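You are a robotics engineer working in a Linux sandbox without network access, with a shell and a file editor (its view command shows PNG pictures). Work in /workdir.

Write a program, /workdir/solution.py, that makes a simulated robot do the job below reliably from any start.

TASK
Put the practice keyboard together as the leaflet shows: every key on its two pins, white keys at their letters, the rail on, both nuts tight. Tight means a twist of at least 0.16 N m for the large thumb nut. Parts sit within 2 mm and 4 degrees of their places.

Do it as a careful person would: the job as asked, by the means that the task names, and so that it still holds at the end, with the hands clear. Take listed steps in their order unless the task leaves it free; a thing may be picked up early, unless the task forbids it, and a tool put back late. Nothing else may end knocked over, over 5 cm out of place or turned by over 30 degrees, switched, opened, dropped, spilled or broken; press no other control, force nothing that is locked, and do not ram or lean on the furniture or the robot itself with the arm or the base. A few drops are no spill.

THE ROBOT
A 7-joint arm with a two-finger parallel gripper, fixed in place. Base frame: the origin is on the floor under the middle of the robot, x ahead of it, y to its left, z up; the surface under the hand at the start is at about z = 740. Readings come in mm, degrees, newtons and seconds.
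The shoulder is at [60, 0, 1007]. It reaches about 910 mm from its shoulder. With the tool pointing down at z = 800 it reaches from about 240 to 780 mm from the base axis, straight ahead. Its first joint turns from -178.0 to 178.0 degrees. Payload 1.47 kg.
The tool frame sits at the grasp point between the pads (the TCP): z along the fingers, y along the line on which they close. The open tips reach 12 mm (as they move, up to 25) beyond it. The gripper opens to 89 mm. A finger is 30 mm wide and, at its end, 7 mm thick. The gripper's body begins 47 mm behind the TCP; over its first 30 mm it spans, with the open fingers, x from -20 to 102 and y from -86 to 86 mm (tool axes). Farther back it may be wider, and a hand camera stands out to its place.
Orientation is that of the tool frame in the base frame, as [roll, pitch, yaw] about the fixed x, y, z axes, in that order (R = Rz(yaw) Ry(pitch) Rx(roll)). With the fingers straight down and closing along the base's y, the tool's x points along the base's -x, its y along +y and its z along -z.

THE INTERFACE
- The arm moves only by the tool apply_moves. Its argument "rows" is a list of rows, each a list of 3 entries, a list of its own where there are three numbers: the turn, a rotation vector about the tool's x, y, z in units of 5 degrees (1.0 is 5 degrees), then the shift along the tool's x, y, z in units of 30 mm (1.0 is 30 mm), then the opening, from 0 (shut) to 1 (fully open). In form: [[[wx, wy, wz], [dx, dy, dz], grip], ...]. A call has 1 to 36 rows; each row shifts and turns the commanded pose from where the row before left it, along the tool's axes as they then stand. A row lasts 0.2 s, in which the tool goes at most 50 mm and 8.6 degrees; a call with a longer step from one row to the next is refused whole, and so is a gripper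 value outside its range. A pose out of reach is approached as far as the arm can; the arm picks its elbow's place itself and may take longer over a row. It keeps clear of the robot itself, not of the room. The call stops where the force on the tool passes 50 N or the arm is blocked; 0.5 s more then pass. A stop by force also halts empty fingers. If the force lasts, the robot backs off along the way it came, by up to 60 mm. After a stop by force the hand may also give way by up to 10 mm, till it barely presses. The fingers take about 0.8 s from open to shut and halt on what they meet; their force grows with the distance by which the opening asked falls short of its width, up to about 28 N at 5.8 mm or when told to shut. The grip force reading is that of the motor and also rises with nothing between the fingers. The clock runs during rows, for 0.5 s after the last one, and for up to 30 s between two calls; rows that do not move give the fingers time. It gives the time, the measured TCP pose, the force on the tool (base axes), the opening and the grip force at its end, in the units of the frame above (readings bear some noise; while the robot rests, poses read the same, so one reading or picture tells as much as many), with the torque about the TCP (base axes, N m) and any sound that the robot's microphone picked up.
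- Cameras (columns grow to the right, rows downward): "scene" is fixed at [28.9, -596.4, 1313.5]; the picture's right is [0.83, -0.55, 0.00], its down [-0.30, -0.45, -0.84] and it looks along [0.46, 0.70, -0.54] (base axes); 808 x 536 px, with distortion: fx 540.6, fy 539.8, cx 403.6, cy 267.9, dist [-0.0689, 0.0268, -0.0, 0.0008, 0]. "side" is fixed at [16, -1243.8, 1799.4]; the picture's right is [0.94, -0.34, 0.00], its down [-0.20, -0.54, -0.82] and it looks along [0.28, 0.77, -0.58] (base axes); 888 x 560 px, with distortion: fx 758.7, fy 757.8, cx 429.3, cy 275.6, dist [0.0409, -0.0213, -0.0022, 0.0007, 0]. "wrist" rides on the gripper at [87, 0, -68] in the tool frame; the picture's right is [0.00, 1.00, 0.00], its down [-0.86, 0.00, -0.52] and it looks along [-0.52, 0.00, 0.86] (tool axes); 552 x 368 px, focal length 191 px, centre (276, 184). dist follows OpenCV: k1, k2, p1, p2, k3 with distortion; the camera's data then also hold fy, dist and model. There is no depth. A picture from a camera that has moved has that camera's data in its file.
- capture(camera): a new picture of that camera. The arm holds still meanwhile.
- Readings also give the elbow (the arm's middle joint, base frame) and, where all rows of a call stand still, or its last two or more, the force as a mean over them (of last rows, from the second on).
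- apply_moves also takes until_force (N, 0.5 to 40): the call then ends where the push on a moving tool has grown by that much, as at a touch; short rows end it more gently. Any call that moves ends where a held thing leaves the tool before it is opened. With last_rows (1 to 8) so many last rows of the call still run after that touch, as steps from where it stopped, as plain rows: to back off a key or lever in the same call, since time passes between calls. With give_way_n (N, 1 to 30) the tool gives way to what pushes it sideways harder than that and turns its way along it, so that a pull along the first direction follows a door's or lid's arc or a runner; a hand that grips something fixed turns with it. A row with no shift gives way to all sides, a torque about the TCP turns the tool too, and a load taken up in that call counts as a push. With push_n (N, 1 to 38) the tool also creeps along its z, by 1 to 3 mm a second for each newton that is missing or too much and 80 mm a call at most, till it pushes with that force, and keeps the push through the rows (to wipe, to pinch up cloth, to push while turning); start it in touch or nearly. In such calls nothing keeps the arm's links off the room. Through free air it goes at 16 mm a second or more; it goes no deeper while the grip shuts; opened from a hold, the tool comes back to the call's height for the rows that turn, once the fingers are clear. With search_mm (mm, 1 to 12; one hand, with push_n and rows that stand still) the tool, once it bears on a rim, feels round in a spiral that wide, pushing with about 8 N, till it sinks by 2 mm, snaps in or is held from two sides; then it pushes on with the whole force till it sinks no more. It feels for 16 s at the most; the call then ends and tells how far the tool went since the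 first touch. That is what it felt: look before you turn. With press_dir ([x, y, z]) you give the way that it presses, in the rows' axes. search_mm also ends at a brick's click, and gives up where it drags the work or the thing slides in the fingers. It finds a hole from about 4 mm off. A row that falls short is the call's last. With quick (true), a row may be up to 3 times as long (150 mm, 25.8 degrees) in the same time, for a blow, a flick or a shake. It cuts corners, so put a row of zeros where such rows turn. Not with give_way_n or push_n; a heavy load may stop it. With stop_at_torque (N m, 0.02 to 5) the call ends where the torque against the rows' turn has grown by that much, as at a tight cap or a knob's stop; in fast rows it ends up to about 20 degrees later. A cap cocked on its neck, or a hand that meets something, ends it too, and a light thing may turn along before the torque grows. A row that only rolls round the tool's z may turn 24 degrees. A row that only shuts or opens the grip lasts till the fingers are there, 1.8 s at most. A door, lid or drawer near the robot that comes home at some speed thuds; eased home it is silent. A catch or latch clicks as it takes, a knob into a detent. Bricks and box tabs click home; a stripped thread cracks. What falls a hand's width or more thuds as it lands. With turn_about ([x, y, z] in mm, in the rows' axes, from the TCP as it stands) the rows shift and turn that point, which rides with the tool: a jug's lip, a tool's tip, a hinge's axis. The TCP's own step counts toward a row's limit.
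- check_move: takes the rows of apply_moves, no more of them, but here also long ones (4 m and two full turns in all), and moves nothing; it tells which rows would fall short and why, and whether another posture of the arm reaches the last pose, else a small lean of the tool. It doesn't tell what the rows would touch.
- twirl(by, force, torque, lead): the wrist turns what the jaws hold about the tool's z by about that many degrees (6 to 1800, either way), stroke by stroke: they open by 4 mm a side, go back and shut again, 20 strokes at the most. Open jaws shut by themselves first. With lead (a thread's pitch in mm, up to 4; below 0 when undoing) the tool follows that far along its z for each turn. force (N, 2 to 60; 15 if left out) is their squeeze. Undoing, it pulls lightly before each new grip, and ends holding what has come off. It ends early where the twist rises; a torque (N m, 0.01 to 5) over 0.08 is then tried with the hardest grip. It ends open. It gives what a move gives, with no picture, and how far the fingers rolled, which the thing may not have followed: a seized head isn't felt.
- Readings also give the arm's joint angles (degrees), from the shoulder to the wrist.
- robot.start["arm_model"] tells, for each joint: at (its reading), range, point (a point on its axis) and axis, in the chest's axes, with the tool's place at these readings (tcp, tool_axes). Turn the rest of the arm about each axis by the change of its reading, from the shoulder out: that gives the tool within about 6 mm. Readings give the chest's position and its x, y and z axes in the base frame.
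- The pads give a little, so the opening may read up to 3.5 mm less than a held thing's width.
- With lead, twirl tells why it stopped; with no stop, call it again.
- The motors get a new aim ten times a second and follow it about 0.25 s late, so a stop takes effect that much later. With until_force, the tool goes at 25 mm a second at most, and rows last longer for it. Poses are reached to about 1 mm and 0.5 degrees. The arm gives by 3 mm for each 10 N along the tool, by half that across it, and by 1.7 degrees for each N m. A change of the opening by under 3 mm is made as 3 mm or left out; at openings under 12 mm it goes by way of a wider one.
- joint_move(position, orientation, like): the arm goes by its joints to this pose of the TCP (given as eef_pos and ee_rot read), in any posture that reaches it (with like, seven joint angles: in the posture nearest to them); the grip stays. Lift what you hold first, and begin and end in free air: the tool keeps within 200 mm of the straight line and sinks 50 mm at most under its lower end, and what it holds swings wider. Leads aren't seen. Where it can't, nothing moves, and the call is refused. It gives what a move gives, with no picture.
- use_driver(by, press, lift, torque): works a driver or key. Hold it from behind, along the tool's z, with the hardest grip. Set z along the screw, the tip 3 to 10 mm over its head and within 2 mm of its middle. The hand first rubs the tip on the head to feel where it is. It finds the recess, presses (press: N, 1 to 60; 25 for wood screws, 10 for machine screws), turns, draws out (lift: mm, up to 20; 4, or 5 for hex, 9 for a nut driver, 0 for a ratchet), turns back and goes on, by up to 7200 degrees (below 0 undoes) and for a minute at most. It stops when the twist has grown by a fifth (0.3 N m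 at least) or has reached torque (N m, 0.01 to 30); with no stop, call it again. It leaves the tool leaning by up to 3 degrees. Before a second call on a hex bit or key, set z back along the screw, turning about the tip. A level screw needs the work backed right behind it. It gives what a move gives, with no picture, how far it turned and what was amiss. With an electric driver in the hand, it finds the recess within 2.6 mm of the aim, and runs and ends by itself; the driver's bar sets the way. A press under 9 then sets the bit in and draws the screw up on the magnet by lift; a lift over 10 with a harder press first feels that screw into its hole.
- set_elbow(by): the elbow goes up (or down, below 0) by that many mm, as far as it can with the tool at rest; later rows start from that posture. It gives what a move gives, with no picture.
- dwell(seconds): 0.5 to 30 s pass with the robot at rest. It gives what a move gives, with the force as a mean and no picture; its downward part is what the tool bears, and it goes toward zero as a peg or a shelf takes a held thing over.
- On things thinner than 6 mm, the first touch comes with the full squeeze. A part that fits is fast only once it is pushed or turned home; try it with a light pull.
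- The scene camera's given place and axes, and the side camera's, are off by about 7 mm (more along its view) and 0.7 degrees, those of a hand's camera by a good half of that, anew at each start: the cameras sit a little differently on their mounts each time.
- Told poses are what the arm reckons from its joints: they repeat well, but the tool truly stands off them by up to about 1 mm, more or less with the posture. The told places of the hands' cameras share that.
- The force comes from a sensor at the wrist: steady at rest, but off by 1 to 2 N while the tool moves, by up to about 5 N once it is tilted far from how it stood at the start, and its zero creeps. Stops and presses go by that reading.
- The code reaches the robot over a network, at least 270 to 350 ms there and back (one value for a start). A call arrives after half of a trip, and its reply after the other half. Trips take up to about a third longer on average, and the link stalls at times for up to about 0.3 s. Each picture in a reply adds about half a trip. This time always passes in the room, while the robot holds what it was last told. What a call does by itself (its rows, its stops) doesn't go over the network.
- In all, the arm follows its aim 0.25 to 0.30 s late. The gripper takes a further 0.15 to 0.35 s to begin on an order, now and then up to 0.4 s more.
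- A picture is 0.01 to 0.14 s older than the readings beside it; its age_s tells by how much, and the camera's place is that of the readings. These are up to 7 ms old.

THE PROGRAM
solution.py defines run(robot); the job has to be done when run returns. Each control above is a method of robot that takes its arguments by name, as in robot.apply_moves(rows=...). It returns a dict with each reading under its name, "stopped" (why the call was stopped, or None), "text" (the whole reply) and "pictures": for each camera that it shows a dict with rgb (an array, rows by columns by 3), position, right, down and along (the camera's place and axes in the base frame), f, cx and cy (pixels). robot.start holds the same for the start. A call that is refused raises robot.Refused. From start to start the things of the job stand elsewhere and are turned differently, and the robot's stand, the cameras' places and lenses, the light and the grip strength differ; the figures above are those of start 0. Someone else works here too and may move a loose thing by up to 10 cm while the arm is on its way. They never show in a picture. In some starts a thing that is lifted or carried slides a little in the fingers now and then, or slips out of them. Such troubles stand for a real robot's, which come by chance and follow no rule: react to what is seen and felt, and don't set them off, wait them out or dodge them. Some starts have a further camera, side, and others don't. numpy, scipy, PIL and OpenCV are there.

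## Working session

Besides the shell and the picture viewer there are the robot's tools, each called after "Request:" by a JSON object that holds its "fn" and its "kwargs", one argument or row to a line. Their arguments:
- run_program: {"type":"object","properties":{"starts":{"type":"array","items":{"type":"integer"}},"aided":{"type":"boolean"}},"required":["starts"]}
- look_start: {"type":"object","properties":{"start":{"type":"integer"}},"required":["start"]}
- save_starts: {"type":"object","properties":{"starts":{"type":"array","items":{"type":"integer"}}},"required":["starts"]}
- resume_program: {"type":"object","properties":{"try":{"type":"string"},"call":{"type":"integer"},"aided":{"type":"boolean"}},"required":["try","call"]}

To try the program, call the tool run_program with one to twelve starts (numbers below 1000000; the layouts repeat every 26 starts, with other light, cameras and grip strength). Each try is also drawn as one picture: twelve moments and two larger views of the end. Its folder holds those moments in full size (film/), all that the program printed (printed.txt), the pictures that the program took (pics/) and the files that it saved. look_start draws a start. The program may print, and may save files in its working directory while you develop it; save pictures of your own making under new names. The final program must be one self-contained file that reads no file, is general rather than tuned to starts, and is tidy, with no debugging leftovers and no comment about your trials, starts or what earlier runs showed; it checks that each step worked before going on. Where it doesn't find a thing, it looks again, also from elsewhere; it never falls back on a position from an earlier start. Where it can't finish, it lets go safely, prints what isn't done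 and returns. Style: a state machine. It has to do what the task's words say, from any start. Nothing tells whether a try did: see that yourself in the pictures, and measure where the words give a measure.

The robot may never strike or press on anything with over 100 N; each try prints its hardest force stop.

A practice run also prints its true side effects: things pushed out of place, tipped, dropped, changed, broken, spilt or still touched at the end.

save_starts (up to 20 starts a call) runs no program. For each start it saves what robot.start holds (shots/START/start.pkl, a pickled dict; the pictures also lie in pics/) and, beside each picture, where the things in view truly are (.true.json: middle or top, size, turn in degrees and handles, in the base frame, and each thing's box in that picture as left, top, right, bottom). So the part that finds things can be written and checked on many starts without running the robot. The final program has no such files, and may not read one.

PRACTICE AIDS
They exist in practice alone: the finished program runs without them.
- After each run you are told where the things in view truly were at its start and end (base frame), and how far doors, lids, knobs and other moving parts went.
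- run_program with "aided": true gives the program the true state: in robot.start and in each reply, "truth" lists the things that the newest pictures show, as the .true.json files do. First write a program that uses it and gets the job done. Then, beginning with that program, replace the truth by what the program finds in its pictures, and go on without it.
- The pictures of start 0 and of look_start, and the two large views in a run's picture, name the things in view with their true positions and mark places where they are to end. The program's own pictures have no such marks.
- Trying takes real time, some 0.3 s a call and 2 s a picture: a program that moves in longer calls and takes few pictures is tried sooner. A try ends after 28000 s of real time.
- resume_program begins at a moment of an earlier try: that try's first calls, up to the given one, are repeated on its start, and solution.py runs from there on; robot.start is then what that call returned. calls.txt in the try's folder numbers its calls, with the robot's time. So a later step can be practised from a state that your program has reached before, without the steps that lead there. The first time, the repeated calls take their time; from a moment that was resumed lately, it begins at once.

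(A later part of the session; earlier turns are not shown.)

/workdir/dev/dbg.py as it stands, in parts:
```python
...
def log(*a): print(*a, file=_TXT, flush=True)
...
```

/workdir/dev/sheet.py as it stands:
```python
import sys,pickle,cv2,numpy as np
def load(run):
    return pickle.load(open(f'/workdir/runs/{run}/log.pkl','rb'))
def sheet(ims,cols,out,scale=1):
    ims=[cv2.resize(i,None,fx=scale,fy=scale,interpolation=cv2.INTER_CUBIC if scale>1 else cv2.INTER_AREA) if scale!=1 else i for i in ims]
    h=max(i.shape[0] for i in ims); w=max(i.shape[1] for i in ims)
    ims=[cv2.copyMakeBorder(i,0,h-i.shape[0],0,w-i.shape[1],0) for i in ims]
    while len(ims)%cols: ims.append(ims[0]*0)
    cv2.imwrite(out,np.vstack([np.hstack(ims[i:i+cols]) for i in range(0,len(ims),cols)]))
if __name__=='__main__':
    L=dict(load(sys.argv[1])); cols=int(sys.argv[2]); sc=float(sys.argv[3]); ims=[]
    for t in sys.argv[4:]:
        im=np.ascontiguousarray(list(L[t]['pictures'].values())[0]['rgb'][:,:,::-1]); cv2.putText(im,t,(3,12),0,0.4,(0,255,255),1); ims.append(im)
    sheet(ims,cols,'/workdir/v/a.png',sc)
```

```bash
cd /workdir/dev; cat src/c_view.py
```

```text
# ------------------------------------------------------------------------------------------------ vision

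NOMINAL_MOUNT = shift(86.54, 0, -67.8) @ turn(Y, -31.136) @ turn(Z, 90)


def hand_boxes(opening):
    """The fingers, their links and the gripper's body, in the tool's axes."""
    inner, tip = opening / 2, 25.5 - 13 * max(0.0, (opening - 30) / 59) ** 2
    right = [((-14, inner + 0.5, tip - 45), (14, inner + 8, tip)),
             ((-11, inner + 2, tip - 45), (11, inner + 15, tip - 10)),
             ((-14, inner + 3, tip - 60), (14, inner + 21, tip - 36)),
             ((-14, inner + 3, -60), (14, inner + 32, tip - 55)),
             ((-14, inner + 3, -70), (14, inner + 60, tip - 70))]
    left = [((x0, -y1, z0), (x1, -y0, z1)) for (x0, y0, z0), (x1, y1, z1) in right]
    return right + left + [((-40, -55, -80), (38, 55, -50))]


class View:
    """A picture of the wrist camera, with the pose of the tool and the camera's place on it."""

    def __init__(self, picture, tool, opening, mount):
        self.rgb = picture["rgb"].astype(np.float32)
        self.focal, self.centre = picture["f"], np.array([picture["cx"], picture["cy"]]) - 0.5
        self.tool, self.opening, self.chances = tool, opening, {}
        self.remount(mount)

    def remount(self, mount):
        self.camera = self.tool @ mount
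        self.eye = self.camera[:3, 3]
        self.clear = np.zeros(self.rgb.shape[:2], bool)
        self.clear[3:-3, 3:-3] = True
        self.clear &= ~self.silhouette((self.tool, box) for box in hand_boxes(self.opening))

    @cached_property
    def colours(self):
        """For each pixel, the kinds of surface that it may show. The table, the bluest thing, sets the scale."""
        sample = self.rgb[self.clear & (self.rgb.sum(2) > 150)][::7] + 1
        blueness = np.log(sample[:, 2] / sample[:, 0])
        table = np.median(sample[np.abs(blueness - np.percentile(blueness, 95) + 0.06) < 0.1], axis=0)
        red, light, blue = np.log((self.rgb + 4) / (table + 3)).transpose(2, 0, 1)
        red, blue = red - light, blue - light
        kinds = {TABLE: (abs(red + 0.04) < 0.1) & (blue > -0.09) & (abs(light + 0.3) < 0.7),
                 WOOD: (abs(red - 0.27) < 0.14) & (abs(blue + 0.46) < 0.23) & (light > -0.2),
                 SHADE: (abs(red - 0.3) < 0.16) & (blue < -1.3 * red) & (light <= 0.1),
                 IVORY: (abs(red - 0.11) < 0.1) & (blue > -0.26) & (light > 0.3),
                 BLACK: light < -1.0,
                 LEAD: (abs(red - 0.15) < 0.1) & (blue > -0.3) & (light < 0.25),
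                 MAHOGANY: (red > 0.25) & (blue > -1.7 * red) & (light < 0),
                 FELT: (red < -0.22) & (blue < -0.3),
                 BRASS: (abs(red - 0.32) < 0.12) & (blue < -0.65) & (light > -0.5)}
        return sum(mask * kind for kind, mask in kinds.items()).astype(np.int16)

    def chance(self, kinds):
        """For each pixel: 1 where it shows one of these kinds of surface, 0 where not, and 0.5 if it is hidden."""
        if kinds not in self.chances:
            self.chances[kinds] = np.where(self.clear, (self.colours & kinds) != 0, 0.5).astype(np.float32)
        return self.chances[kinds]

    @cached_property
    def table(self):
        """The pixels within the table's outline."""
        blue = cv2.morphologyEx((self.chance(TABLE) == 1).astype(np.uint8), cv2.MORPH_OPEN, np.ones((7, 7)))
        _, labels, stats, _ = cv2.connectedComponentsWithStats(blue)
        wide = np.argwhere((stats[labels, cv2.CC_STAT_AREA] > 1000) & (blue > 0))[:, ::-1].astype(np.int32)
        return cv2.fillConvexPoly(np.zeros_like(blue), cv2.convexHull(wide), 1) > 0 if len(wide) else blue > 0

    def is_near(self, points):
        """Which points are seen steeply enough to tell much about them."""
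        return np.linalg.norm(points[:, :2] - self.eye[:2], axis=1) < 1.7 * (self.eye[2] - points[:, 2])

    def project(self, points):
        local = (points - self.eye) @ self.camera[:3, :3]
        return self.focal * local[..., :2] / np.maximum(local[..., 2:], 1.0) + self.centre

    def on_level(self, pixels, z):
        """The points at height z that show at these pixels."""
        rays = np.c_[(pixels - self.centre) / self.focal, np.ones(len(pixels))] @ self.camera[:3, :3].T
        return self.eye + rays * ((z - self.eye[2]) / np.minimum(rays[:, 2], -1e-3))[:, None]

    def silhouette(self, boxes):
        """The pixels that these boxes cover, each given with its pose."""
        mask = np.zeros(self.rgb.shape[:2], np.uint8)
        for at, box in boxes:
            cv2.fillConvexPoly(mask, cv2.convexHull(self.project(place(at, corners(box))).round().astype(np.int32)), 1)
        return mask > 0

    def beside(self, solids):
        """The pixels that neither the hand nor these (pose, model) pairs cover."""
        return self.clear & ~self.silhouette((at, box) for at, model in solids for box in model.boxes)

    def lookup(self, image, points):
        """The values of an image that has the picture's size, where these points show."""
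        pixels = self.project(points).round().astype(int)
        return image[np.clip(pixels[..., 1], 0, image.shape[0] - 1), np.clip(pixels[..., 0], 0, image.shape[1] - 1)]

    def sees(self, points, solids=()):
        """Which points are in the picture, and hidden neither by the hand nor by the (pose, model) pairs given."""
        seen = self.lookup(self.clear, points)
        for at, model in solids:
            local = place(inverse(at), points)
            rays = place(inverse(at), self.eye) - local
            rays[np.abs(rays) < 1e-9] = 1e-9
            for low, high in model.boxes:
                a, b = (low - local) / rays, (high - local) / rays
                enter, leave = np.minimum(a, b).max(1), np.maximum(a, b).min(1)
                seen &= (leave <= np.maximum(enter, 0)) | (enter >= 1)
        return seen

    def find_edges(self, at, edges, reach, solids):
        """Looks for the edges across their expected places. Gives which are in view, which were found, where, and
        their normals in the picture."""
        points = place(at, edges[:, :3])
        tangent, outward = edges[:, 3:6] @ at[:3, :3].T, edges[:, 6:9] @ at[:3, :3].T
        facing = np.sign(((self.eye - points) * outward).sum(1))
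        seen = self.sees(points, solids) & (edges[:, 12] * facing >= 0)
        pixels = self.project(points)
        along = self.project(points + 0.1 * tangent) - pixels
        along /= np.linalg.norm(along, axis=1, keepdims=True) + 1e-12
        normal = np.c_[-along[:, 1], along[:, 0]]
        normal *= np.sign(((self.project(points + 0.1 * outward) - pixels) * normal).sum(1, keepdims=True))
        steps = np.arange(-reach - 1.5, reach + 1.51, 0.25)
        probes = (pixels[:, None, None] + steps[:, None, None] * normal[:, None, None]
                  + np.array([[-1.0], [0.0], [1.0]]) * along[:, None, None])
        probes = probes.reshape(len(edges), -1, 2).astype(np.float32)
        colours = cv2.remap(self.rgb, probes, None, cv2.INTER_LINEAR).reshape(len(edges), len(steps), 3, 3).mean(2)
        profile = (colours * edges[:, None, 9:12]).sum(2)
        drop, steps = (profile[:, :-6] + profile[:, 1:-5] - profile[:, 5:-1] - profile[:, 6:]) / 2, steps[3:-3]
        best = np.argmax((drop * np.exp(-0.35 * (steps / reach) ** 2))[:, 1:-1], axis=1) + 1
        before, peak, after = (drop[np.arange(len(edges)), best + i] for i in (-1, 0, 1))
        offset = steps[best] + np.clip((before - after) / np.minimum(before - 2 * peak + after, -1e-6), -2, 2) / 8
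        found = seen & (peak > 7) & (np.abs(offset) < reach)
        return seen, found, pixels + offset[:, None] * normal, normal


@dataclass
class Fit:
    """match is the share of the edges in view that lie where they should; lengthwise is that share among those that
    tell the model's place along its x."""
    at: np.ndarray
    mount: np.ndarray
    match: float
    lengthwise: float
    count: int

    @property
    def evidence(self):
        """How many more edges speak for the fit than against it."""
        return self.count * (2 - 1 / max(self.match, 0.01))


def fit(views, model, at, spread, reaches=(4, 2.5, 1.5), solids=(), mount=None, mount_spread=(0,) * 6):
    """Moves a model from its expected pose till its edges lie on those in the views. spread tells how far it may
    be off along and about its own axes; the same goes for the camera's mount, if that is to be found as well."""
    spread = np.maximum(np.r_[spread, mount_spread], 1e-4)
    change = np.zeros(12)
    for reach in reaches:
        now = at @ twist(change[:6])
        found = [view.find_edges(now, model.edges, reach, [(now, model), *solids]) for view in views]
        for _ in range(4):
            slopes, errors = [], []
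            for view, (_, ok, target, normal) in zip(views, found):
                relative = inverse(view.camera) @ at @ twist(change[:6])
                points, normal = model.edges[ok, :3], normal[ok]
                local = place(relative, points)
                ray = local[:, :2] / local[:, 2:]
                errors.append(((view.focal * ray + view.centre - target[ok]) * normal).sum(1))
                slope = np.c_[normal, -(normal * ray).sum(1)] * view.focal / local[:, 2:]
                own = slope @ relative[:3, :3]
                slopes.append(np.c_[own, np.radians(np.cross(points, own)),
                                    -slope, -np.radians(np.cross(local, slope))])
            slopes, errors = np.vstack(slopes), np.concatenate(errors)
            weights = 1 / (1 + (3 * errors / reach) ** 2) / 0.6 ** 2
            change -= np.linalg.solve(slopes.T @ (slopes * weights[:, None]) + np.diag(spread ** -2),
                                      slopes.T @ (weights * errors) + change / spread ** 2)
            if mount is not None:
                for view in views:
                    view.remount(mount @ twist(change[6:]))
    seen, good = (np.concatenate([result[i] for result in found]) for i in (0, 1))
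    good[good] = np.abs(errors) < model.slack
    ends = seen & np.tile(np.abs(model.edges[:, 6]) > 0.7, len(views))
    return Fit(at @ twist(change[:6]), None if mount is None else mount @ twist(change[6:]),
               good.sum() / max(seen.sum(), 1), good[ends].sum() / max(ends.sum(), 1), good.sum())


def colour_score(view, model, poses, spare=0):
    """How well the colours fit the model at each of these poses, from 0 to 1. The spare worst patches don't count."""
    axes, positions = poses[:, :3, :3].transpose(0, 2, 1), poses[:, None, :3, 3]
    shares = [view.lookup(view.chance(kinds), points @ axes + positions).mean(1) for points, kinds in model.patches]
    shares = np.sort(shares, axis=0)[spare:]
    return (shares.mean(0) + shares[0]) / 2


def search(view, model, base=on_table(0, 0), least=0.66, most=14, headings=None, where=True, lenient=False):
    """The poses at which the model may lie in the view, best first. base gives its height and tilt, where the
    pixels to try. A lenient search allows for a patch that glare or shadow has spoilt."""
    anchor, spare = place(base, model.patches[0][0][0]), int(lenient and len(model.patches) > 3)
    seeds = view.on_level(np.argwhere((view.chance(model.patches[0][1]) == 1) & where)[:, ::-1], anchor[2])
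    seeds = np.unique((seeds[view.is_near(seeds)] * (1, 1, 0) / 3).round(), axis=0) * 3
    found = []
    for angle in np.arange(*(headings or (0, model.turns)), 2.5):
        turned, spots, misses = turn(Z, angle) @ shift(-anchor[0], -anchor[1]) @ base, seeds, np.zeros(len(seeds))
        for points, kinds in model.patches[::-1]:
            probes = place(turned, points[len(points) // 4::len(points) // 2])
            misses += ~view.lookup(view.chance(kinds), probes + spots[:, None]).any(1)
            spots, misses = spots[misses <= spare], misses[misses <= spare]
        found.append(np.tile(turned, (len(spots), 1, 1)))
        found[-1][:, :3, 3] += spots
    poses = np.concatenate(found)
    scores = colour_score(view, model, poses, spare)
    best = []
    while len(best) < most and len(scores) and scores.max() >= least:
        top = poses[scores.argmax()]
        offsets = np.abs((poses[:, :3, 3] - top[:3, 3]) @ top[:3, :3])
        alike = (offsets < (24, 14, 14)).all(1) & (poses[:, :3, 0] @ top[:3, 0] > 0.95)
        ties = poses[alike & (scores > scores.max() - 0.03)]
        best.append(pose(ties[:, :3, 3].mean(0), Rotation.from_matrix(ties[:, :3, :3]).mean().as_matrix()))
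        poses, scores = poses[~alike], scores[~alike]
    return best


def find_frame(view, model, headings=None, solids=(), lenient=False):
    """The frame's pose in a view, or None."""
    fits = []
    for at, x in product(search(view, model, most=3, headings=headings, lenient=lenient), (0, -18, 18, -36, 36)):
        rough = fit([view], model, at @ shift(x), (10, 8, 3, 0.3, 0.3, 4), (9, 5), solids)
        fits.append(fit([view], model, rough.at, (4, 4, 3, 0.3, 0.3, 1), (5, 3, 1.5), solids))
    best = max(fits, key=lambda found: found.match, default=None)
    return flat(best.at) if best and best.match > 0.6 else None


def find_leaflet(view):
    fits = [fit([view], LEAFLET, at, (6, 6, 0, 0, 0, 2), (8, 5, 3, 1.5))
            for at in search(view, LEAFLET, most=3, least=0.8)]
    return next((found.at for found in fits if found.match > 0.65 and found.count > 25), None)


def find_held(view, model, expected):
    """Fits a part that lies between the fingers. It may have slid or tipped.
    Of two fits as good, the nearer one counts."""
    def merit(found):
        return found.match + found.lengthwise - 0.004 * np.abs(between(expected, found.at)).sum()

    fits = []
    for x, z, pitch in product((0, -8, 8), (0, -5), (0, -5, 5, -12, 12)):
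        fits += [fit([view], model, expected @ shift(x, 0, z) @ turn(Y, pitch),
                     (4, 0.5, sink, 0.5, 2, 0.5 * (model.turns > 1)), (8, 6, 4, 2.5, 1.5)) for sink in (0.3, 2)]
        best = max(fits, key=merit)
        if min(best.match, best.lengthwise) > 0.8:
            break
    return best


def find_leaning(view, model, near, solids):
    """Fits a part that may lie partly on something else, near the pose at which it seems to lie."""
    starts = (near @ shift(z=z) @ turn(Y, pitch) for z, pitch in product((0, 8, 18), (0, -7, 7)))
    fits = [fit([view], model, start, (8, 8, 8, 4, 5, 3), (14, 9, 6, 4, 2.5, 1.5), solids) for start in starts]
    return max(fits, key=lambda found: min(found.match, found.lengthwise))


def letter_misfit(view, at, letter, solids=()):
    """How far the hue of the disc on the key at this pose is from that letter's; 1 is still fine. None if hidden."""
    head = HEAD_OFFSET[letter]
    disc = place(at, np.vstack([ring((DISC_X, head, 19.5), radius, RED, 16)[:, :3] for radius in (3, 4.5, 6)]))
    ivory = place(at, grid((-110, -106, -102), head + np.array([-4, 0, 4]), 19.5))
    disc, ivory = (view.lookup(view.rgb, points[view.sees(points, solids)]) for points in (disc, ivory))
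    if len(disc) < 32 or len(ivory) < 5:
        return None
    tint = disc[np.argsort(disc.min(1))[:len(disc) // 3]].mean(0) / (np.median(ivory, axis=0) + 1)
    hue, saturation, _ = cv2.cvtColor(tint.astype(np.float32)[None, None], cv2.COLOR_RGB2HSV)[0, 0]
    return abs(wrap(hue - LETTER_HUE[letter][0])) / LETTER_HUE[letter][1] + 2 * (saturation < 0.1)


def read_letter(view, at, spread, solids):
    """Tries each white key at about this pose.
    Gives the letter that fits by its outline and hue, or None, and the fit."""
    fits = {letter: fit([view], MODELS[letter], at, spread, solids=solids) for letter in HEAD_OFFSET}
    order = sorted(fits, key=lambda letter: -fits[letter].match)
    for letter in order:
        misfit = letter_misfit(view, fits[letter].at, letter, solids)
        if misfit is not None and misfit < 1 and fits[letter].match > fits[order[0]].match - 0.04:
            return letter, fits[letter]
    return None, fits[order[0]]


@dataclass(eq=False)
class Part:
    """A loose part as last seen. A white key whose letter has not been read has no name. lie picks its posture."""
    name: str
    at: np.ndarray
    lie: int = UPRIGHT
    trust: float = 0.0

    @property
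    def posture(self):
        return POSTURES[self.name or "D"][self.lie]

    @property
    def model(self):
        return self.posture.model

    @property
    def solid(self):
        return self.at, self.model

    @property
    def is_raised(self):
        return place(self.at, self.model.core)[:, 2].mean() - self.model.core[:, 2].mean() > TABLE_Z + 6.5

    @property
    def play(self):
        """How far it may be off along and about its axes when it is looked at again."""
        return np.array([4, 4, 0, 0, 0, 3 * (self.model.turns > 1)])

    def lookalikes(self):
        """The part as it is thought to lie, and in the postures that look much the same from afar."""
        if self.name not in (RAIL, NUT):
            return [self]
        return [self] + [Part(self.name, self.at @ turn(Z, spin), lie, self.trust)
                         for lie, posture in enumerate(POSTURES[self.name])
                         for spin in np.arange(0, posture.model.turns, 180) if spin or lie != self.lie]

    def footprint(self):
        """Points all over the piece of table that it takes up, with a margin."""
        low, high = np.min(self.model.boxes, axis=(0, 1)), np.max(self.model.boxes, axis=(0, 1))
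        return place(self.at, grid(np.arange(low[0] - 6, high[0] + 8, 3), np.arange(low[1] - 6, high[1] + 8, 3), 0))

    def is_like(self, other):
        return (self.name, self.lie) == (other.name, other.lie) \
            and np.abs(place(self.at, self.model.core).mean(0) - place(other.at, other.model.core).mean(0)).max() < 6

    def overlaps(self, other):
        return self.sinks_into([other.solid])

    def sinks_into(self, solids):
        core = place(self.at, self.model.core)
        return any((distance_to(solid, core) < max(2, self.posture.width / 2 - 5.5)).mean() > 0.25 for solid in solids)


def distance_to(solid, points):
    at, model = solid
    local = place(inverse(at), points)
    return np.min([np.linalg.norm(local - np.clip(local, low, high), axis=1) for low, high in model.boxes], axis=0)


def distinct(parts):
    """Of parts that take up the same room, only the most trusted one is real."""
    kept = []
    for part in sorted(parts, key=lambda p: -p.trust):
        if not any(part.overlaps(other) for other in kept):
            kept.append(part)
    return kept


def find_parts(view, solids, sought, lenient):
    """What may be keys, the rail and nuts on the table, beside the (pose, model) pairs given. The sought kind
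    of part is also looked for in the postures in which it may have fallen. Where the search is lenient, edges
    that fit well make up for odd colours."""
    kinds = [(name, UPRIGHT) for name in (SHARP, None, RAIL, NUT)]
    kinds += [(sought, lie) for lie in {RAIL: (), NUT: (ON_EDGE,)}.get(sought, (1, 2))]
    parts, where = [], view.table & view.beside(solids)
    for name, lie in kinds:
        posture = POSTURES[name or "D"][lie]
        for at in search(view, posture.model, on_table(0, 0) @ posture.base, where=where, lenient=lenient):
            part = Part(name, at, lie)
            if name is None:
                part.name, found = read_letter(view, at, part.play, solids)
            else:
                found = fit([view], part.model, at, part.play, solids=solids)
            score = colour_score(view, part.model, found.at[None])[0]
            likely = (score > 0.72 and found.match > 0.45) or (lenient and found.match > 0.8)
            if likely and view.sees(place(found.at, part.model.core), solids).mean() > 0.4:
                parts.append(Part(part.name, found.at, lie, 2 * score + found.match + 0.3 * bool(part.name)))
    return parts


def guess_raised(views, name, lie):
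    """Where a part in this posture may lie on top of something, best first, each with the views that show it.
    What one view suggests is moved along its line of sight and tipped, till the colours fit in the others as well."""
    posture, guesses = POSTURES[name][lie], []
    tips = np.array([shift(x) @ turn(Y, pitch) for x, pitch in product((0, -8, 8), (0, -6, 6, -12, 12, -18, 18))])
    for view, height in product(views, (18, 52)):
        base = raised(on_table(0, 0), height) @ posture.base
        for at in search(view, posture.model, base, 0.7, 30, where=view.table):
            ray, core = (view.eye - at[:3, 3]) / (view.eye[2] - at[2, 3]), place(at, posture.model.core)
            poses = np.vstack([shift(*(z * ray)) @ at @ tips for z in range(-18, 19, 6)])
            showing = [other for other in views if (other.sees(core) & other.is_near(core)).mean() > 0.6]
            if len(showing) > 1:
                scores = np.mean([colour_score(other, posture.model, poses) for other in showing], axis=0)
                guesses.append((Part(name, poses[scores.argmax()], lie, scores.max()), showing))
    return sorted(guesses, key=lambda guess: -guess[0].trust)


def find_raised(views, name, solids):
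    """The keys or rails of this name that lie on top of something, or on their backs."""
    parts = []
    for lie in range(len(POSTURES[name])):
        tried = []
        for guess, showing in guess_raised(views, name, lie):
            if len(tried) == 4 or not guess.is_raised or guess.sinks_into(solids) or any(map(guess.is_like, tried)):
                continue
            tried.append(guess)
            found = fit(showing, guess.model, guess.at, (8, 8, 8, 6, 5, 3), (7, 5, 3, 2, 1.5), solids)
            part = Part(name, found.at, lie, 2.5 + found.match)
            misread = name in HEAD_OFFSET and lie == UPRIGHT \
                and any((letter_misfit(view, part.at, name) or 0) > 1 for view in showing)
            fits = found.match > 0.7 and found.lengthwise > 0.5
            if fits and part.is_raised and not (misread or part.sinks_into(solids)):
                parts.append(part)
    return parts
```

```bash
cd /workdir/dev; cat src/b_models.py; cat snap.py; cat dbg.py
```

```text
# ------------------------------------------------------------------------------------------------ models
# In the frame and in a key, x runs from the front to the back, y to the left and z up from the underside.
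# A key's origin lies under its balance hole. The rail lies along its own x.

RED, GREEN, BLUE = np.eye(3)
GREY = np.ones(3) / 3
ALWAYS, FACING, OUTLINE = 0, 1, -1
TABLE, WOOD, SHADE, IVORY, BLACK, LEAD, MAHOGANY, FELT, BRASS = (1 << bit for bit in range(9))
DARK = BLACK | LEAD | SHADE


@dataclass(eq=False)
class Model:
    """edges: rows of point, tangent, outward normal, the colour in which the inside is brighter, and when it shows.
    patches: groups of points, each with the colours expected there; a search starts from the first point.
    boxes: the solid, each box as its lowest and highest corner. turns: the headings that look different.
    slack: by how many pixels an edge may be off; what shines looks larger than it is."""
    edges: np.ndarray
    patches: list
    boxes: list
    turns: float = 360.0
    slack: float = 0.8

    @cached_property
    def core(self):
        """Points along the middle of the boxes."""
        return np.vstack([grid(np.arange(low[0] + 4, high[0], 8), (low[1] + high[1]) / 2, (low[2] + high[2]) / 2)
                          for low, high in self.boxes])


def line(a, b, outward, colour, count, shows=ALWAYS):
    a, b = np.array(a, float), np.array(b, float)
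    points = a + np.outer((np.arange(count) + 0.5) / count, b - a)
    return np.c_[points, np.tile(np.r_[(b - a) / np.linalg.norm(b - a), outward, colour, shows], (count, 1))]


def ring(centre, radius, colour, count=12, shows=ALWAYS):
    angles = (np.arange(count) + 0.5) * 2 * np.pi / count
    outward = np.c_[np.cos(angles), np.sin(angles), np.zeros(count)]
    return np.c_[centre + radius * outward, np.cross(Z, outward), outward, np.tile(np.r_[colour, shows], (count, 1))]


def sides(front, back, half, z, colour, count, middle=0.0, shows=ALWAYS):
    return np.vstack([line((front, middle + s * half, z), (back, middle + s * half, z), s * Y, colour, count, shows)
                      for s in (1, -1)])


def across(x, half, z, outward, colour, count, middle=0.0, shows=ALWAYS):
    return line((x, middle - half, z), (x, middle + half, z), outward * X, colour, count, shows)


def moved(at, edges):
    points, tangents, normals, looks = np.hsplit(edges, [3, 6, 9])
    return np.c_[place(at, points), tangents @ at[:3, :3].T, normals @ at[:3, :3].T, looks]


@dataclass(frozen=True)
class Seat:
    """Where a key belongs: its balance pin, and its front pin."""
    letter: str
    x: float
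    y: float
    front_x: float
    front_y: float


SHARP = "black"
BLACK_SEATS = [Seat(SHARP, 27.5, y, -66.5, y) for y in (61.1, 32.9, -8.39, -35.25, -62.11)]
WHITE_SEATS = [Seat(letter, 11.5, y, -110.5, 70.5 - 23.5 * i)
               for i, (letter, y) in enumerate(zip("CDEFGAB", (75.2, 47.0, 18.8, 5.04, -21.82, -48.68, -75.54)))]
HEAD_OFFSET = {seat.letter: seat.front_y - seat.y for seat in WHITE_SEATS}
LETTER_HUE = dict(C=(-8, 21), D=(26, 12), E=(54, 15), F=(128, 38), G=(191, 22), A=(230, 16), B=(280, 32))
DISC_X = -123.6
KEY_WIDTH, BUTTON_LENGTH = 12.4, 24.0
KEY_REST = 27.5
PIN_TOP = 59.0
CHEEK_TOP = 51.0
STUD_X, STUD_Y, STUD_TOP = -11.6, 96.1, 77.0
RAIL_LENGTH, RAIL_WIDTH, RAIL_HEIGHT = 216.0, 15.0, 14.0
NUT_RADIUS, NUT_HEIGHT, NUT_BORE, NUT_LEAD = 12.4, 12.0, 6.0, 1.0
COLLAR_RADIUS, COLLAR_HEIGHT = 7.5, 3.0
THREAD_LENGTH = STUD_TOP - NUT_BORE - CHEEK_TOP - RAIL_HEIGHT
LEAFLET_HALF, LEAFLET_LEAN = 213.0, 30.0


def frame_model():
    seats = BLACK_SEATS + WHITE_SEATS
    edges = [ring((s.front_x, s.front_y, 19.06), 6.07, -RED) for s in seats]
    edges += [ring((s.x, s.y, 27.23), 5.05, -GREEN) for s in seats]
    for front, back, z in ((-124.2, -53.1, 17.0), (1.5, 37.1, 25.5)):
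        edges += [across(front, 75, z, -1, GREEN, 24), across(back, 75, z, 1, GREEN, 24)]
    edges += [across(135.7, 75, 25.6, 1, GREEN - RED, 24), across(-146.5, 75, 33.2, -1, RED - BLUE, 24, shows=OUTLINE)]
    edges.append(sides(-138, 138, 107.6, CHEEK_TOP, RED - BLUE, 40, shows=OUTLINE))
    for s in (1, -1):
        edges += [across(end * 146.6, 8, CHEEK_TOP, end, RED - BLUE, 6, s * 96, OUTLINE) for end in (1, -1)]
    row = np.linspace(-60, 60, 7)
    patches = [(grid(122, np.roll(row, 4), 27), FELT), (grid(-89, row, 18), WOOD | IVORY | SHADE),
               (grid((-20, 70), row, 10), MAHOGANY | BLACK),
               (grid(np.linspace(-130, 130, 6), 96, CHEEK_TOP), MAHOGANY),
               (grid(np.linspace(-130, 130, 6), -96, CHEEK_TOP), MAHOGANY)]
    boxes = [((-146, 85, 0), (146, 107, 51)), ((-146, -107, 0), (146, -85, 51)),
             ((-146, -85, 0), (-140, 85, 33)), ((138, -85, 0), (146, 85, 33)), ((-140, -85, 0), (138, 85, 8))]
    boxes += [((STUD_X - 3, y - 3, 51), (STUD_X + 3, y + 3, STUD_TOP)) for y in (STUD_Y, -STUD_Y)]
    return Model(np.vstack(edges), patches, boxes)


def assembly_model(frame, parts):
    """The frame with the parts on it, given as (pose, model) pairs.
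    Keys hide its felt, so it is spotted by its cheeks."""
    edges = [frame.edges] + [moved(at, model.edges) for at, model in parts]
    boxes = frame.boxes + [np.sort(place(at, box), axis=0) for at, model in parts for box in model.boxes]
    length = np.roll(np.linspace(-138, 138, 7), 4)
    patches = [(grid(length, s * 96, CHEEK_TOP), MAHOGANY) for s in (1, -1)]
    patches += [(grid(length, (-135, 135), 30), ~MAHOGANY)]
    patches += [(grid(s * np.array([162, 170]), (-96, 96), 40), ~MAHOGANY) for s in (1, -1)]
    return Model(np.vstack(edges), patches, boxes)


def key_ends(letter):
    return (-110, 110) if letter == SHARP else (-145, 126)


def key_model(letter):
    half = KEY_WIDTH / 2
    lead, tail = (76.4, 110) if letter == SHARP else (92.5, 126)
    edges = [sides(17, lead - 4, half, 18, RED, 20), sides(-11, 11, half - 0.1, 26.8, RED, 6),
             ring((0, 0, 26.8), 2.0, -RED), across(lead, 4, 18, -1, BLUE - RED, 8, shows=FACING),
             across(lead, 4, 23, -1, BLUE - RED, 8, shows=OUTLINE)]
    boxes = [((-12, -5.5, 0), (12, 5.5, 26)), ((lead + 1, -5, 0), (tail - 4, 5, 22))]
    patches = [(np.vstack([(40, 0, 18), grid(np.linspace(22, lead - 7, 5), (-2.5, 2.5), 18)]), WOOD),
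               (grid(lead + np.array([4, 15, 26]), (-1.5, 1.5), 23), LEAD)]
    if letter == SHARP:
        edges += [sides(-46, -17, half, 18, RED, 8), across(-50, 3.5, 18, 1, -RED, 8, shows=FACING),
                  across(-50, 3.5, 31, 1, -RED, 8, shows=OUTLINE)]
        boxes += [((-110, -5.5, 0), (tail, 5.5, 17)), ((-108, -4.5, 0), (-51, 4.5, 30))]
        patches += [(grid((-38, -29, -20), (-2, 2), 18), WOOD),
                    (grid((-54, -64, -75), (-1.5, 1.5), 31), DARK),
                    (grid((-86, -95, -104), (-1.5, 1.5), 31), DARK)]
    else:
        head = HEAD_OFFSET[letter]
        edges += [sides(-92, -34, half, 19.5, GREEN, 16), across(-32.4, 4, 19.5, 1, BLUE, 8),
                  sides(-143, -97, 11.3, 19.5, GREEN, 12, head), across(-145.5, 9, 19.5, -1, GREEN, 6, head),
                  ring((DISC_X, head, 19.5), 7.8, -1.5 * GREY)]
        boxes += [((-96, -5.5, 0), (tail, 5.5, 17)), ((-144, head - 10.5, 0), (-96, head + 10.5, 18.5))]
        patches += [(grid(np.linspace(-90, -36, 5), (-2.5, 2.5), 19.5), IVORY),
                    (grid((-141, -136, -108, -101), (head - 3, head + 3), 19.5), IVORY)]
    return Model(np.vstack(edges), patches, boxes)


def fallen_key_model(letter, side):
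    """A key on its side, with its top toward that side of y and the middle of its stick over x."""
    def along(front, back, height, z, colour, count, shows=ALWAYS):
        y = side * (height - 9)
        return line((front, y, z), (back, y, z), np.sign(y) * Y, colour, count, shows)

    def box(front, back, heights, low=0.0, high=KEY_WIDTH - 0.7):
        return np.sort([(front, side * (heights[0] - 9), low), (back, side * (heights[1] - 9), high)], axis=0)

    top = KEY_WIDTH
    front, lead, tail = (-110, 76.4, 110) if letter == SHARP else (-145, 92.5, 126)
    edges = [along(-92, tail - 2, 0, top, RED, 30), along(15, lead - 4, 18, top, RED, 14),
             along(-11, 11, 26.8, top, RED, 8), across(tail, 8, top, 1, RED, 8)]
    edges += [across(end * 12, 3, top, end, RED, 6, side * 13.5) for end in (1, -1)]
    boxes = [box(max(front, -110), tail - 1, (0.5, 17.3)), box(-11.5, 11.5, (17, 26))]
    patches = [(np.vstack([(40, 0, top), grid(np.linspace(-85, tail - 8, 8), (-4, 4), top)]), WOOD),
               (grid((-7, 0, 7), side * np.array([12.5, 14.5]), top), WOOD),
               (grid((front - 16, front - 10, tail + 10, tail + 16), (-4, 4), top / 2), ~WOOD)]
    if letter == SHARP:
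        edges += [along(-106, -15, 18, top, RED, 16), across(front, 8, top, -1, RED, 8)]
        boxes.append(box(-108, -51, (17, 30), 1.5, top - 1.5))
        patches.append((grid(np.linspace(-100, -58, 4), side * np.array([13, 17]), top - 1.5), DARK))
    else:
        head = top / 2 + 11.3 - side * HEAD_OFFSET[letter]
        edges += [along(-90, -35, 19.5, top, GREEN, 10), along(-143, -98, 0, head, RED, 8),
                  along(-143, -98, 19.5, head, GREEN, 8), across(front, 8, head, -1, RED, 8)]
        boxes.append(box(-144, -97, (0.5, 18.5), head - 22.6, head - 0.7))
        patches.append((grid(np.linspace(-138, -102, 4), (-4, 4), head), WOOD))
    return Model(np.vstack(edges), patches, boxes)


def overturned_key_model(letter):
    """A key on its back, with the top of its stick at z = 0."""
    half, (front, tail) = KEY_WIDTH / 2, key_ends(letter)
    neck, head, wide = (front, 0, half) if letter == SHARP else (-96, -HEAD_OFFSET[letter], 11.3)
    edges = [sides(neck + 2, tail - 2, half, 18, RED, 30), sides(front + 2, front + 46, wide, 18, RED, 8, head),
             across(tail, 5, 18, 1, RED, 6), across(front, wide - 1, 18, -1, RED, 6, head),
             ring((0, 0, 18), 1.8, -RED, 8)]
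    patches = [(np.vstack([(40, 0, 18), grid(np.linspace(front + 8, tail - 8, 8), (-2.5, 2.5), 18)]), WOOD),
               (grid((front - 16, front - 10, tail + 10, tail + 16), (-2.5, 2.5), 18), ~WOOD)]
    boxes = [((neck + 1, -5.5, -5), (tail - 1, 5.5, 17)),
             ((front + 1, head + 0.7 - wide, 0), (front + 49, head + wide - 0.7, 17))]
    return Model(np.vstack(edges), patches, boxes)


def rail_model(fallen=False):
    """Where the rail has fallen on its side, its holes look sideways."""
    end = RAIL_LENGTH / 2
    half, top = (RAIL_HEIGHT / 2, RAIL_WIDTH) if fallen else (RAIL_WIDTH / 2, RAIL_HEIGHT)
    edges = [sides(2 - end, end - 2, half, top, RED - BLUE, 30, shows=OUTLINE)]
    edges.append(sides(2 - end, end - 2, half, 0, RED - BLUE, 15, shows=FACING))
    for s in (1, -1):
        edges += [across(s * end, 6, top, s, RED - BLUE, 5, shows=OUTLINE),
                  across(s * end, 6, 0, s, RED - BLUE, 5, shows=FACING)]
        edges += [] if fallen else [ring((s * STUD_Y, 0, top), 3.5, -2 * RED)]
    patches = [(grid((0, -20, 20, -40, 40), (0, -3, 3), top), MAHOGANY)]
    patches += [(grid(s * np.array([60, 75, 88, 104]), (-3, 3), top), MAHOGANY) for s in (1, -1)]
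    patches += [(grid(np.linspace(-95, 95, 8), s * 22, top / 2), ~MAHOGANY) for s in (1, -1)]
    patches += [(grid(s * np.array([118, 124]), (-3, 3), top / 2), ~MAHOGANY) for s in (1, -1)]
    return Model(np.vstack(edges), patches, [((1 - end, 0.6 - half, 0.3), (end - 1, half - 0.6, top - 0.6))], 180.0)


def nut_model(flipped=False):
    """The nut stands on its collar. Where it is flipped, the collar shows on top."""
    top, rim = (0, 0, NUT_HEIGHT), (0, 0, NUT_HEIGHT - COLLAR_HEIGHT * flipped)
    edges = [ring(rim, NUT_RADIUS, RED - BLUE, 28, OUTLINE), ring(rim, NUT_RADIUS, RED, 14, FACING),
             ring(top, 2.95, -RED, 16)]
    if flipped:
        edges += [ring(top, COLLAR_RADIUS, RED, 14, FACING), ring(rim, COLLAR_RADIUS, -RED, 14, FACING)]
    patches = [(ring(rim, 8, RED)[:, :3], BRASS | WOOD),
               (ring((0, 0, NUT_HEIGHT / 2), 22, RED)[:, :3], ~(BRASS | WOOD | SHADE))]
    return Model(np.vstack(edges), patches, [((-8, -8, 0.5), (8, 8, rim[2] - 0.5))], turns=1.0, slack=1.1)


def nut_on_edge_model():
    """The nut standing on its rim like a wheel, with its collar toward +y."""
    def arc(y, radius, outward):
        edges = moved(shift(0, y, NUT_RADIUS) @ turn(X, 90), ring((0, 0, 0), radius, RED - BLUE, 32, OUTLINE))
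        edges[:, 6:9] = outward * Y
        return edges[edges[:, 2] > NUT_RADIUS + 0.4 * radius]

    half = NUT_HEIGHT / 2
    edges = [arc(-half, NUT_RADIUS, -1), arc(half, COLLAR_RADIUS, 1)]
    edges += [across(s * NUT_RADIUS, 3.5, NUT_RADIUS, s, RED - BLUE, 4, -1.5) for s in (1, -1)]
    patches = [(grid((0, -4, 4, -8, 8), (-1.5, -3.5, 0.5), 22), BRASS | WOOD | SHADE),
               (grid((-10, 0, 10), (-17, 17), NUT_RADIUS), TABLE), (grid((-22, 22), (-4, 0, 4), NUT_RADIUS), TABLE)]
    return Model(np.vstack(edges), patches, [((-8, 0.5 - half, 0.5), (8, half - COLLAR_HEIGHT - 0.5, 21))])


def leaflet_model():
    """The leaflet leans back on its foot. Its origin is the middle of its lower edge."""
    half, row, up = LEAFLET_HALF, np.roll(np.linspace(-195, 195, 13), 7), turn(Y, LEAFLET_LEAN)[:3, 2]
    edges = [across(0, half - 5, 0, -1, RED, 40)]
    edges += [line(s * half * Y, s * half * Y + 120 * up, s * Y, RED, 10) for s in (1, -1)]
    patches = [(grid(2, row, 5), IVORY), (grid(-12, row, 0), ~IVORY)]
    for s in (1, -1):
        patches += [(grid(2, s * np.array([190, 197, 204]), 5), IVORY),
                    (grid(0, s * np.array([220, 227, 234]), 0), TABLE)]
    return Model(np.vstack(edges), patches, [])


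@dataclass(eq=False)
class Posture:
    """A way in which a part can lie on the table. The model shows it so, and stands off a level pose by base.
    Fingers that close across it, at any of the places along it, meet its width.
    pinches: the ways to take it by what stands out, where something lies close beside it; each as the tool's pose
    on it and the width that the fingers meet there.
    turnings: the ways to bring it nearer upright, each given like a pinch, with the turn that the tool then makes."""
    model: Model
    width: float
    places: tuple = (0,)
    pinches: list = field(default_factory=list)
    turnings: list = field(default_factory=list)
    base: np.ndarray = field(default_factory=pose)


def pinches_at(places, spin=0):
    """For each place, given as x, y, the height of the fingertips and the width: the pinch from both ways round."""
    return [[(tips_at(x, y, z, spin + half_turn), width) for half_turn in (0, 180)] for x, y, z, width in places]


def key_postures(letter):
    """A fallen key is taken by the two ends of its button and swung up. A white one rests on its head and its tail.
    A key on its back is rolled till it tips onto its side."""
    front, tail = key_ends(letter)
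    pinches = pinches_at([(x, 0, 21, KEY_WIDTH) for x in (0, 12, -12)])
    pinches += pinches_at([(0, y, 21, BUTTON_LENGTH) for y in (0, 10, -10, 15, -15)], 90)
    if letter == SHARP:
        pinches += pinches_at([(-66, 0, 21, 11.0), (tail, 0, 3, KEY_WIDTH), (front, 0, 3, KEY_WIDTH)])
    else:
        pinches += pinches_at([(tail, 0, 3, KEY_WIDTH), *((x, HEAD_OFFSET[letter], 3, 22.6) for x in (-120, front))])
    postures = [Posture(key_model(letter), KEY_WIDTH, (0, -30, 30, -60, 60), pinches)]
    for side in (1, -1):
        slope = 0.0 if letter == SHARP else (5.1 + side * HEAD_OFFSET[letter]) / 222
        ends = [(x, side * (height / 2 - 9), 3 + (x - 126) * slope, height)
                for x, height in ((tail, 23.0), (front, 31.0 if letter == SHARP else 19.5))]
        swing_up = tips_at(0, side * 25.3, 4.5 - 60 * slope, side * 90, -10), BUTTON_LENGTH, turn(Y, 75)
        postures.append(Posture(fallen_key_model(letter, side), 18.0, (30, -30, 50), pinches_at(ends), [swing_up],
                                shift(z=126 * slope) @ turn(Y, math.degrees(slope))))
    rolls = [(tips_at(20, 0, 11, spin), KEY_WIDTH, turn(X, roll)) for spin in (0, 180) for roll in (50, -50)]
    ends = pinches_at([(x, 0, 3, KEY_WIDTH) for x in (-78, 90, tail)] + [(front, 0, 3, KEY_WIDTH)] * (letter == SHARP))
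    return postures + [Posture(overturned_key_model(letter), KEY_WIDTH, (0, -30, 30, -60, 60), ends, rolls,
                               shift(z=10) @ turn(Y, 2.4))]


def rail_postures():
    """A fallen rail is taken by its upper edge and rolled till it tips onto the next face."""
    rolls = [(tips_at(0, 0, 10.8, spin), RAIL_HEIGHT, turn(X, roll)) for spin in (0, 180) for roll in (55, -55)]
    return [Posture(rail_model(fallen), width, (0, -30, 30, -60, 60),
                    pinches_at([(x, 0, 3, width) for x in (90, -90, 108, -108)]), turnings)
            for fallen, width, turnings in ((False, RAIL_WIDTH, []), (True, RAIL_HEIGHT, rolls))]


def nut_postures():
    """A flipped nut is stood on its rim, and from there it is tipped onto its collar."""
    stand = [(turn(Z, spin) @ tips_at(8.8, 0, 15.4, 0, 63), 2 * NUT_RADIUS, turn(Y, -82)) for spin in range(0, 360, 30)]
    tip = [(tips_at(0, 0, 16, spin), NUT_HEIGHT, turn(X, roll)) for spin, roll in ((0, -42), (180, 42))]
    by_rim = [[(corner_down(spin, s * pitch), 2 * NUT_RADIUS) for spin in (90, -90) for s in (1, -1)]
              for pitch in (0, 20, 30, 45, 58)]
    return [Posture(nut_model(), 2 * NUT_RADIUS), Posture(nut_model(flipped=True), 2 * NUT_RADIUS, turnings=stand),
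            Posture(nut_on_edge_model(), NUT_HEIGHT, pinches=by_rim, turnings=tip)]


FRAME, LEAFLET = frame_model(), leaflet_model()
LEAFLET_BODY = replace(LEAFLET, boxes=[((-2, -LEAFLET_HALF - 1, 0), (165, LEAFLET_HALF + 1, 320))])
RAIL, NUT = "rail", "nut"
UPRIGHT, ON_EDGE = 0, 2
POSTURES = {RAIL: rail_postures(), NUT: nut_postures(),
            **{letter: key_postures(letter) for letter in [SHARP, *HEAD_OFFSET]}}
MODELS = {name: postures[UPRIGHT].model for name, postures in POSTURES.items()}
exec(open("/workdir/dev/lib.py").read())
import os; _cwd=os.getcwd(); os.chdir('/tmp'); exec(open('/workdir/dev/dbg.py').read()); os.chdir(_cwd)
def log(*a): pass
def snaps(D,state=None):
    for s in D['snaps']:
        if state in (None,s[0]): yield s
def job_of(s):
    job=_dec(_pk.loads(s[3]),{},None); job.bench.assembly=assembly_model(FRAME,[(x.rest,x.model) for x in job.bench.done]); return job
def after(V,D,s): return next(i for i,d in enumerate(D['views']) if d['clock']>=s[2])


# ---- development hooks
import pickle as _pk, base64 as _b64
np.set_printoptions(precision=2, suppress=True, linewidth=170)
_LOG, _SNAP, _RESUME = [], [], None
_look = Arm.look
_TXT = open('log.txt', 'w')
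def log(*a): print(*a, file=_TXT, flush=True)
def _dbg_look(self):
    v = _look(self)
    _LOG.append(dict(rgb=v.rgb.astype(np.uint8), f=v.focal, cx=v.centre[0] + .5, cy=v.centre[1] + .5, tool=v.tool, opening=v.opening, mount=self.mount, clock=self.reading['clock'], truth=self.robot.truth))
    log(f'   [pic {len(_LOG) - 1}]')
    return v
Arm.look = _dbg_look
class _Proxy:
    def __init__(self, robot): self._r, self.n, self.start, self.Refused, self.truth = robot, 0, robot.start, robot.Refused, None
    def __getattr__(self, name):
        f = getattr(self._r, name)
        def g(**k):
            self.n += 1; r = f(**k)
            self.truth = r.pop('truth', None)
            if r.get('stopped'): log(f'    <{name}: {r["stopped"][:110]}>')
            snd = [l for l in r['text'].split('\n') if 'sound' in l or 'heard' in l]
            if snd: log('    <sound>', snd)
            return r
        return g
def _enc(o, seen):
    if id(o) in seen: return ('ref', seen[id(o)])
    if isinstance(o, State): return ('state', o.name)
    if isinstance(o, _Proxy): return ('robot',)
    if type(o).__name__ in ('Job', 'Arm', 'Bench', 'Kinematics', 'Step', 'Grasp', 'Part'):
        seen[id(o)] = k = len(seen)
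        return ('obj', k, type(o).__name__, {a: _enc(b, seen) for a, b in vars(o).items() if a not in ('reading', 'assembly')})
    if isinstance(o, Counter): return ('counter', {k.name: v for k, v in o.items()})
    if isinstance(o, list): return ('list', [_enc(x, seen) for x in o])
    if isinstance(o, np.ndarray) and o.dtype == bool: return ('bits', np.packbits(o), o.shape)
    return ('raw', o.copy() if hasattr(o, 'copy') else o)
def _dec(e, seen, robot):
    if e[0] == 'ref': return seen[e[1]]
    if e[0] == 'state': return State[e[1]]
    if e[0] == 'counter': return Counter({State[k]: v for k, v in e[1].items()})
    if e[0] == 'robot': return robot
    if e[0] == 'list': return [_dec(x, seen, robot) for x in e[1]]
    if e[0] == 'bits': return np.unpackbits(e[1]).reshape(e[2]) > 0
    if e[0] == 'raw': return e[1]
    o = seen[e[1]] = object.__new__(globals()[e[2]]); vars(o).update({a: _dec(b, seen, robot) for a, b in e[3].items()}); return o
def _hook(name):
    f = getattr(Job, name)
    def g(self):
        _SNAP.append((name.upper(), self.robot.n, self.arm.reading['clock'], _pk.dumps(_enc(self, {}))))
        log(f"#{self.robot.n} {self.arm.reading['clock']:.0f}s {name.upper()}", self.todo[0].name if self.todo else '')
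        return f(self)
    setattr(Job, name, g)
for _s in State:
    if hasattr(Job, _s.name.lower()): _hook(_s.name.lower())
def run(robot):
    robot = _Proxy(robot); job = Job(robot)
    try:
        if _RESUME:
            state, n, blob = _RESUME; fresh = job
            job = _dec(_pk.loads(_b64.b64decode(blob)), {}, robot); job.arm.reading = robot.start; robot.n = n
            for a, b in ((job, fresh), (job.arm, fresh.arm), (job.bench, fresh.bench)):
                for k, v in vars(b).items(): vars(a).setdefault(k, v)
            for p in job.bench.parts + job.bench.mistaken + ([job.grasp.part] if job.grasp else []): vars(p).setdefault('lie', 0)
            job.bench.assembly = assembly_model(FRAME, [(s.rest, s.model) for s in job.bench.done])
            if 'experiment' in globals(): experiment(job)
            else: job.run(State[state])
        else:
            job.run()
    finally:
        _pk.dump(dict(views=_LOG, frame=job.bench.frame, leaflet=job.bench.leaflet, snaps=_SNAP), open('log.pkl', 'wb'))
```

```bash
cd /workdir/dev; cat lib.py; ls /workdir/runs | sed 's/_start.*//' | sort | uniq -c | awk '{printf "%s:%s ",$2,$1}'; echo; cat > /tmp/margins.py <<'E'
import glob,re,numpy as np,collections
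res=collections.defaultdict(list)
for f in sorted(glob.glob('/workdir/runs/0[3-6]*/log.txt')):
    run=f.split('/')[-2]; st=None;first=False
    for l in open(f):
        m=re.match(r'#\d+ \d+s (\w+) (\w*)',l)
        if m: st=m.groups(); first=True; continue
        if l.startswith('  rest') and st and st[0]=='CHECK':
            t=l.replace('[',' ').replace(']',' ').split()[1:]
            if len(t)==12:
                v=list(map(float,t)); k=st[1] if st[1] in('rail','nut','black') else 'white'
                res[k].append((run,first,v)); first=False
for k,r in res.items():
    a=np.array([v for _,f,v in r if f])
    print(k,len(a),'match pct',np.percentile(a[:,9],[0,1,3,10,50]).round(2),'z',np.percentile(a[:,8],[0,1,50,99,100]).round(1),'xy',np.percentile(np.hypot(a[:,6],a[:,7]),[50,99,100]).round(1))
    print('  second looks:',[(run,v[9],v[8]) for run,f,v in r if not f][-14:])
E
python /tmp/margins.py
```

```text
import glob,pickle,sys
exec(''.join(open(f).read() for f in sorted(glob.glob('/workdir/dev/src/*.py'))))
np.set_printoptions(precision=2,suppress=True,linewidth=160)
from sheet import sheet
STARTS=[0,1,2,5,7,10,15,17,19,20,21,24]
def mkview(d,mount=NOMINAL_MOUNT):
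    p=d['pictures']['wrist']; A=np.array([p['right'],p['down'],p['along']]).T
    R=Rotation.from_matrix(A@NOMINAL_MOUNT[:3,:3].T).as_matrix()
    return View(p,pose(d['eef_pos'],R),d['opening'],mount)
def logs(s): return dict(pickle.load(open(f'/workdir/runs/005_start{s}/log.pkl','rb'))), pickle.load(open(f'/workdir/runs/005_start{s}/truth.pkl','rb'))
def bgr(v,sc=1):
    im=np.ascontiguousarray(v.rgb[:,:,::-1]).astype(np.uint8)
    return cv2.resize(im,None,fx=sc,fy=sc,interpolation=cv2.INTER_CUBIC) if sc!=1 else im
def draw(im,v,model,at,sc,solids=(),reach=1.5):
    seen,ok,tg,n=v.find_edges(at,model.edges,reach,[(at,model),*solids]); uv=v.project(place(at,model.edges[:,:3]))
    for p,q,o,s in zip(uv,tg,ok,seen):
        if s:
            e=np.linalg.norm(p-q); p=((p+.5)*sc-.5).round().astype(int)
            cv2.circle(im,tuple(map(int,p)),1,(255,0,255) if not o else (0,255,0) if e<.6 else (0,0,255),-1)
    return im
def hand_outline(im,v,sc):
    c,_=cv2.findContours(cv2.resize((~v.clear).astype(np.uint8),None,fx=sc,fy=sc,interpolation=cv2.INTER_NEAREST),cv2.RETR_LIST,cv2.CHAIN_APPROX_NONE); cv2.drawContours(im,c,-1,(255,255,0),1); return im
def runlog(run):
    D=pickle.load(open(f'/workdir/runs/{run}/log.pkl','rb'))
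    V=[View(d,d['tool'],d['opening'],d['mount']) for d in D['views']]
    return V,D
def show(V,idx,cols=3,sc=1,out='/workdir/v/a.png',crop=None):
    ims=[]
    for i in idx:
        im=bgr(V[i],sc)
        if crop: im=np.ascontiguousarray(im[crop[0]*sc:crop[1]*sc,crop[2]*sc:crop[3]*sc])
        cv2.putText(im,str(i),(3,14),0,.5,(0,255,255),1); ims.append(im)
    sheet(ims,cols,out)
003:1 004:1 005:12 006:2 007:1 008:4 009:1 010:1 011:4 012:1 013:1 014:1 015:2 016:2 017:12 018:1 019:1 020:1 021:1 022:1 023:1 024:1 025:1 026:1 027:1 028:1 029:1 030:1 031:1 032:12 033:1 034:1 035:1 036:1 037:1 038:1 039:12 045:1 046:1 047:12 048:6 049:1 050:1 051:1 052:1 053:1 054:1 055:6 056:1 057:1 058:1 059:1 060:12 061:12 062:12 
black 246 match pct [0.9  0.91 0.92 0.95 1.  ] z [-0.8 -0.7  0.2  1.1  1.4] xy [0.4 1.7 2. ]
  second looks: [('045_start51', 0.99, -0.05)]
white 279 match pct [0.72 0.84 0.91 0.94 0.99] z [-2.  -1.8  1.   2.3  3.5] xy [0.3 0.9 1.8]
  second looks: [('048_start62', 0.96, 10.52), ('062_start188', 0.97, 10.48)]
rail 40 match pct [0.53 0.55 0.59 0.65 0.76] z [-0.   0.3  2.   3.9  4.2] xy [0.6 1.7 2. ]
  second looks: [('062_start119', 0.64, 3.79), ('062_start128', 0.67, 3.99), ('062_start128', 0.63, 3.67)]
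nut 70 match pct [0.78 0.8  0.86 0.92 1.  ] z [-2.2 -2.2  0.7  2.9  3. ] xy [0.3 1.6 1.8]
  second looks: [('032_start10', 1.0, -0.81), ('032_start15', 0.89, 2.03), ('032_start20', 1.0, -1.92), ('032_start20', 1.0, -1.51), ('032_start23', 0.95, 2.78), ('032_start25', 0.97, 3.73), ('032_start25', 1.0, 0.02), ('046_start51', 1.0, 0.75)]
```

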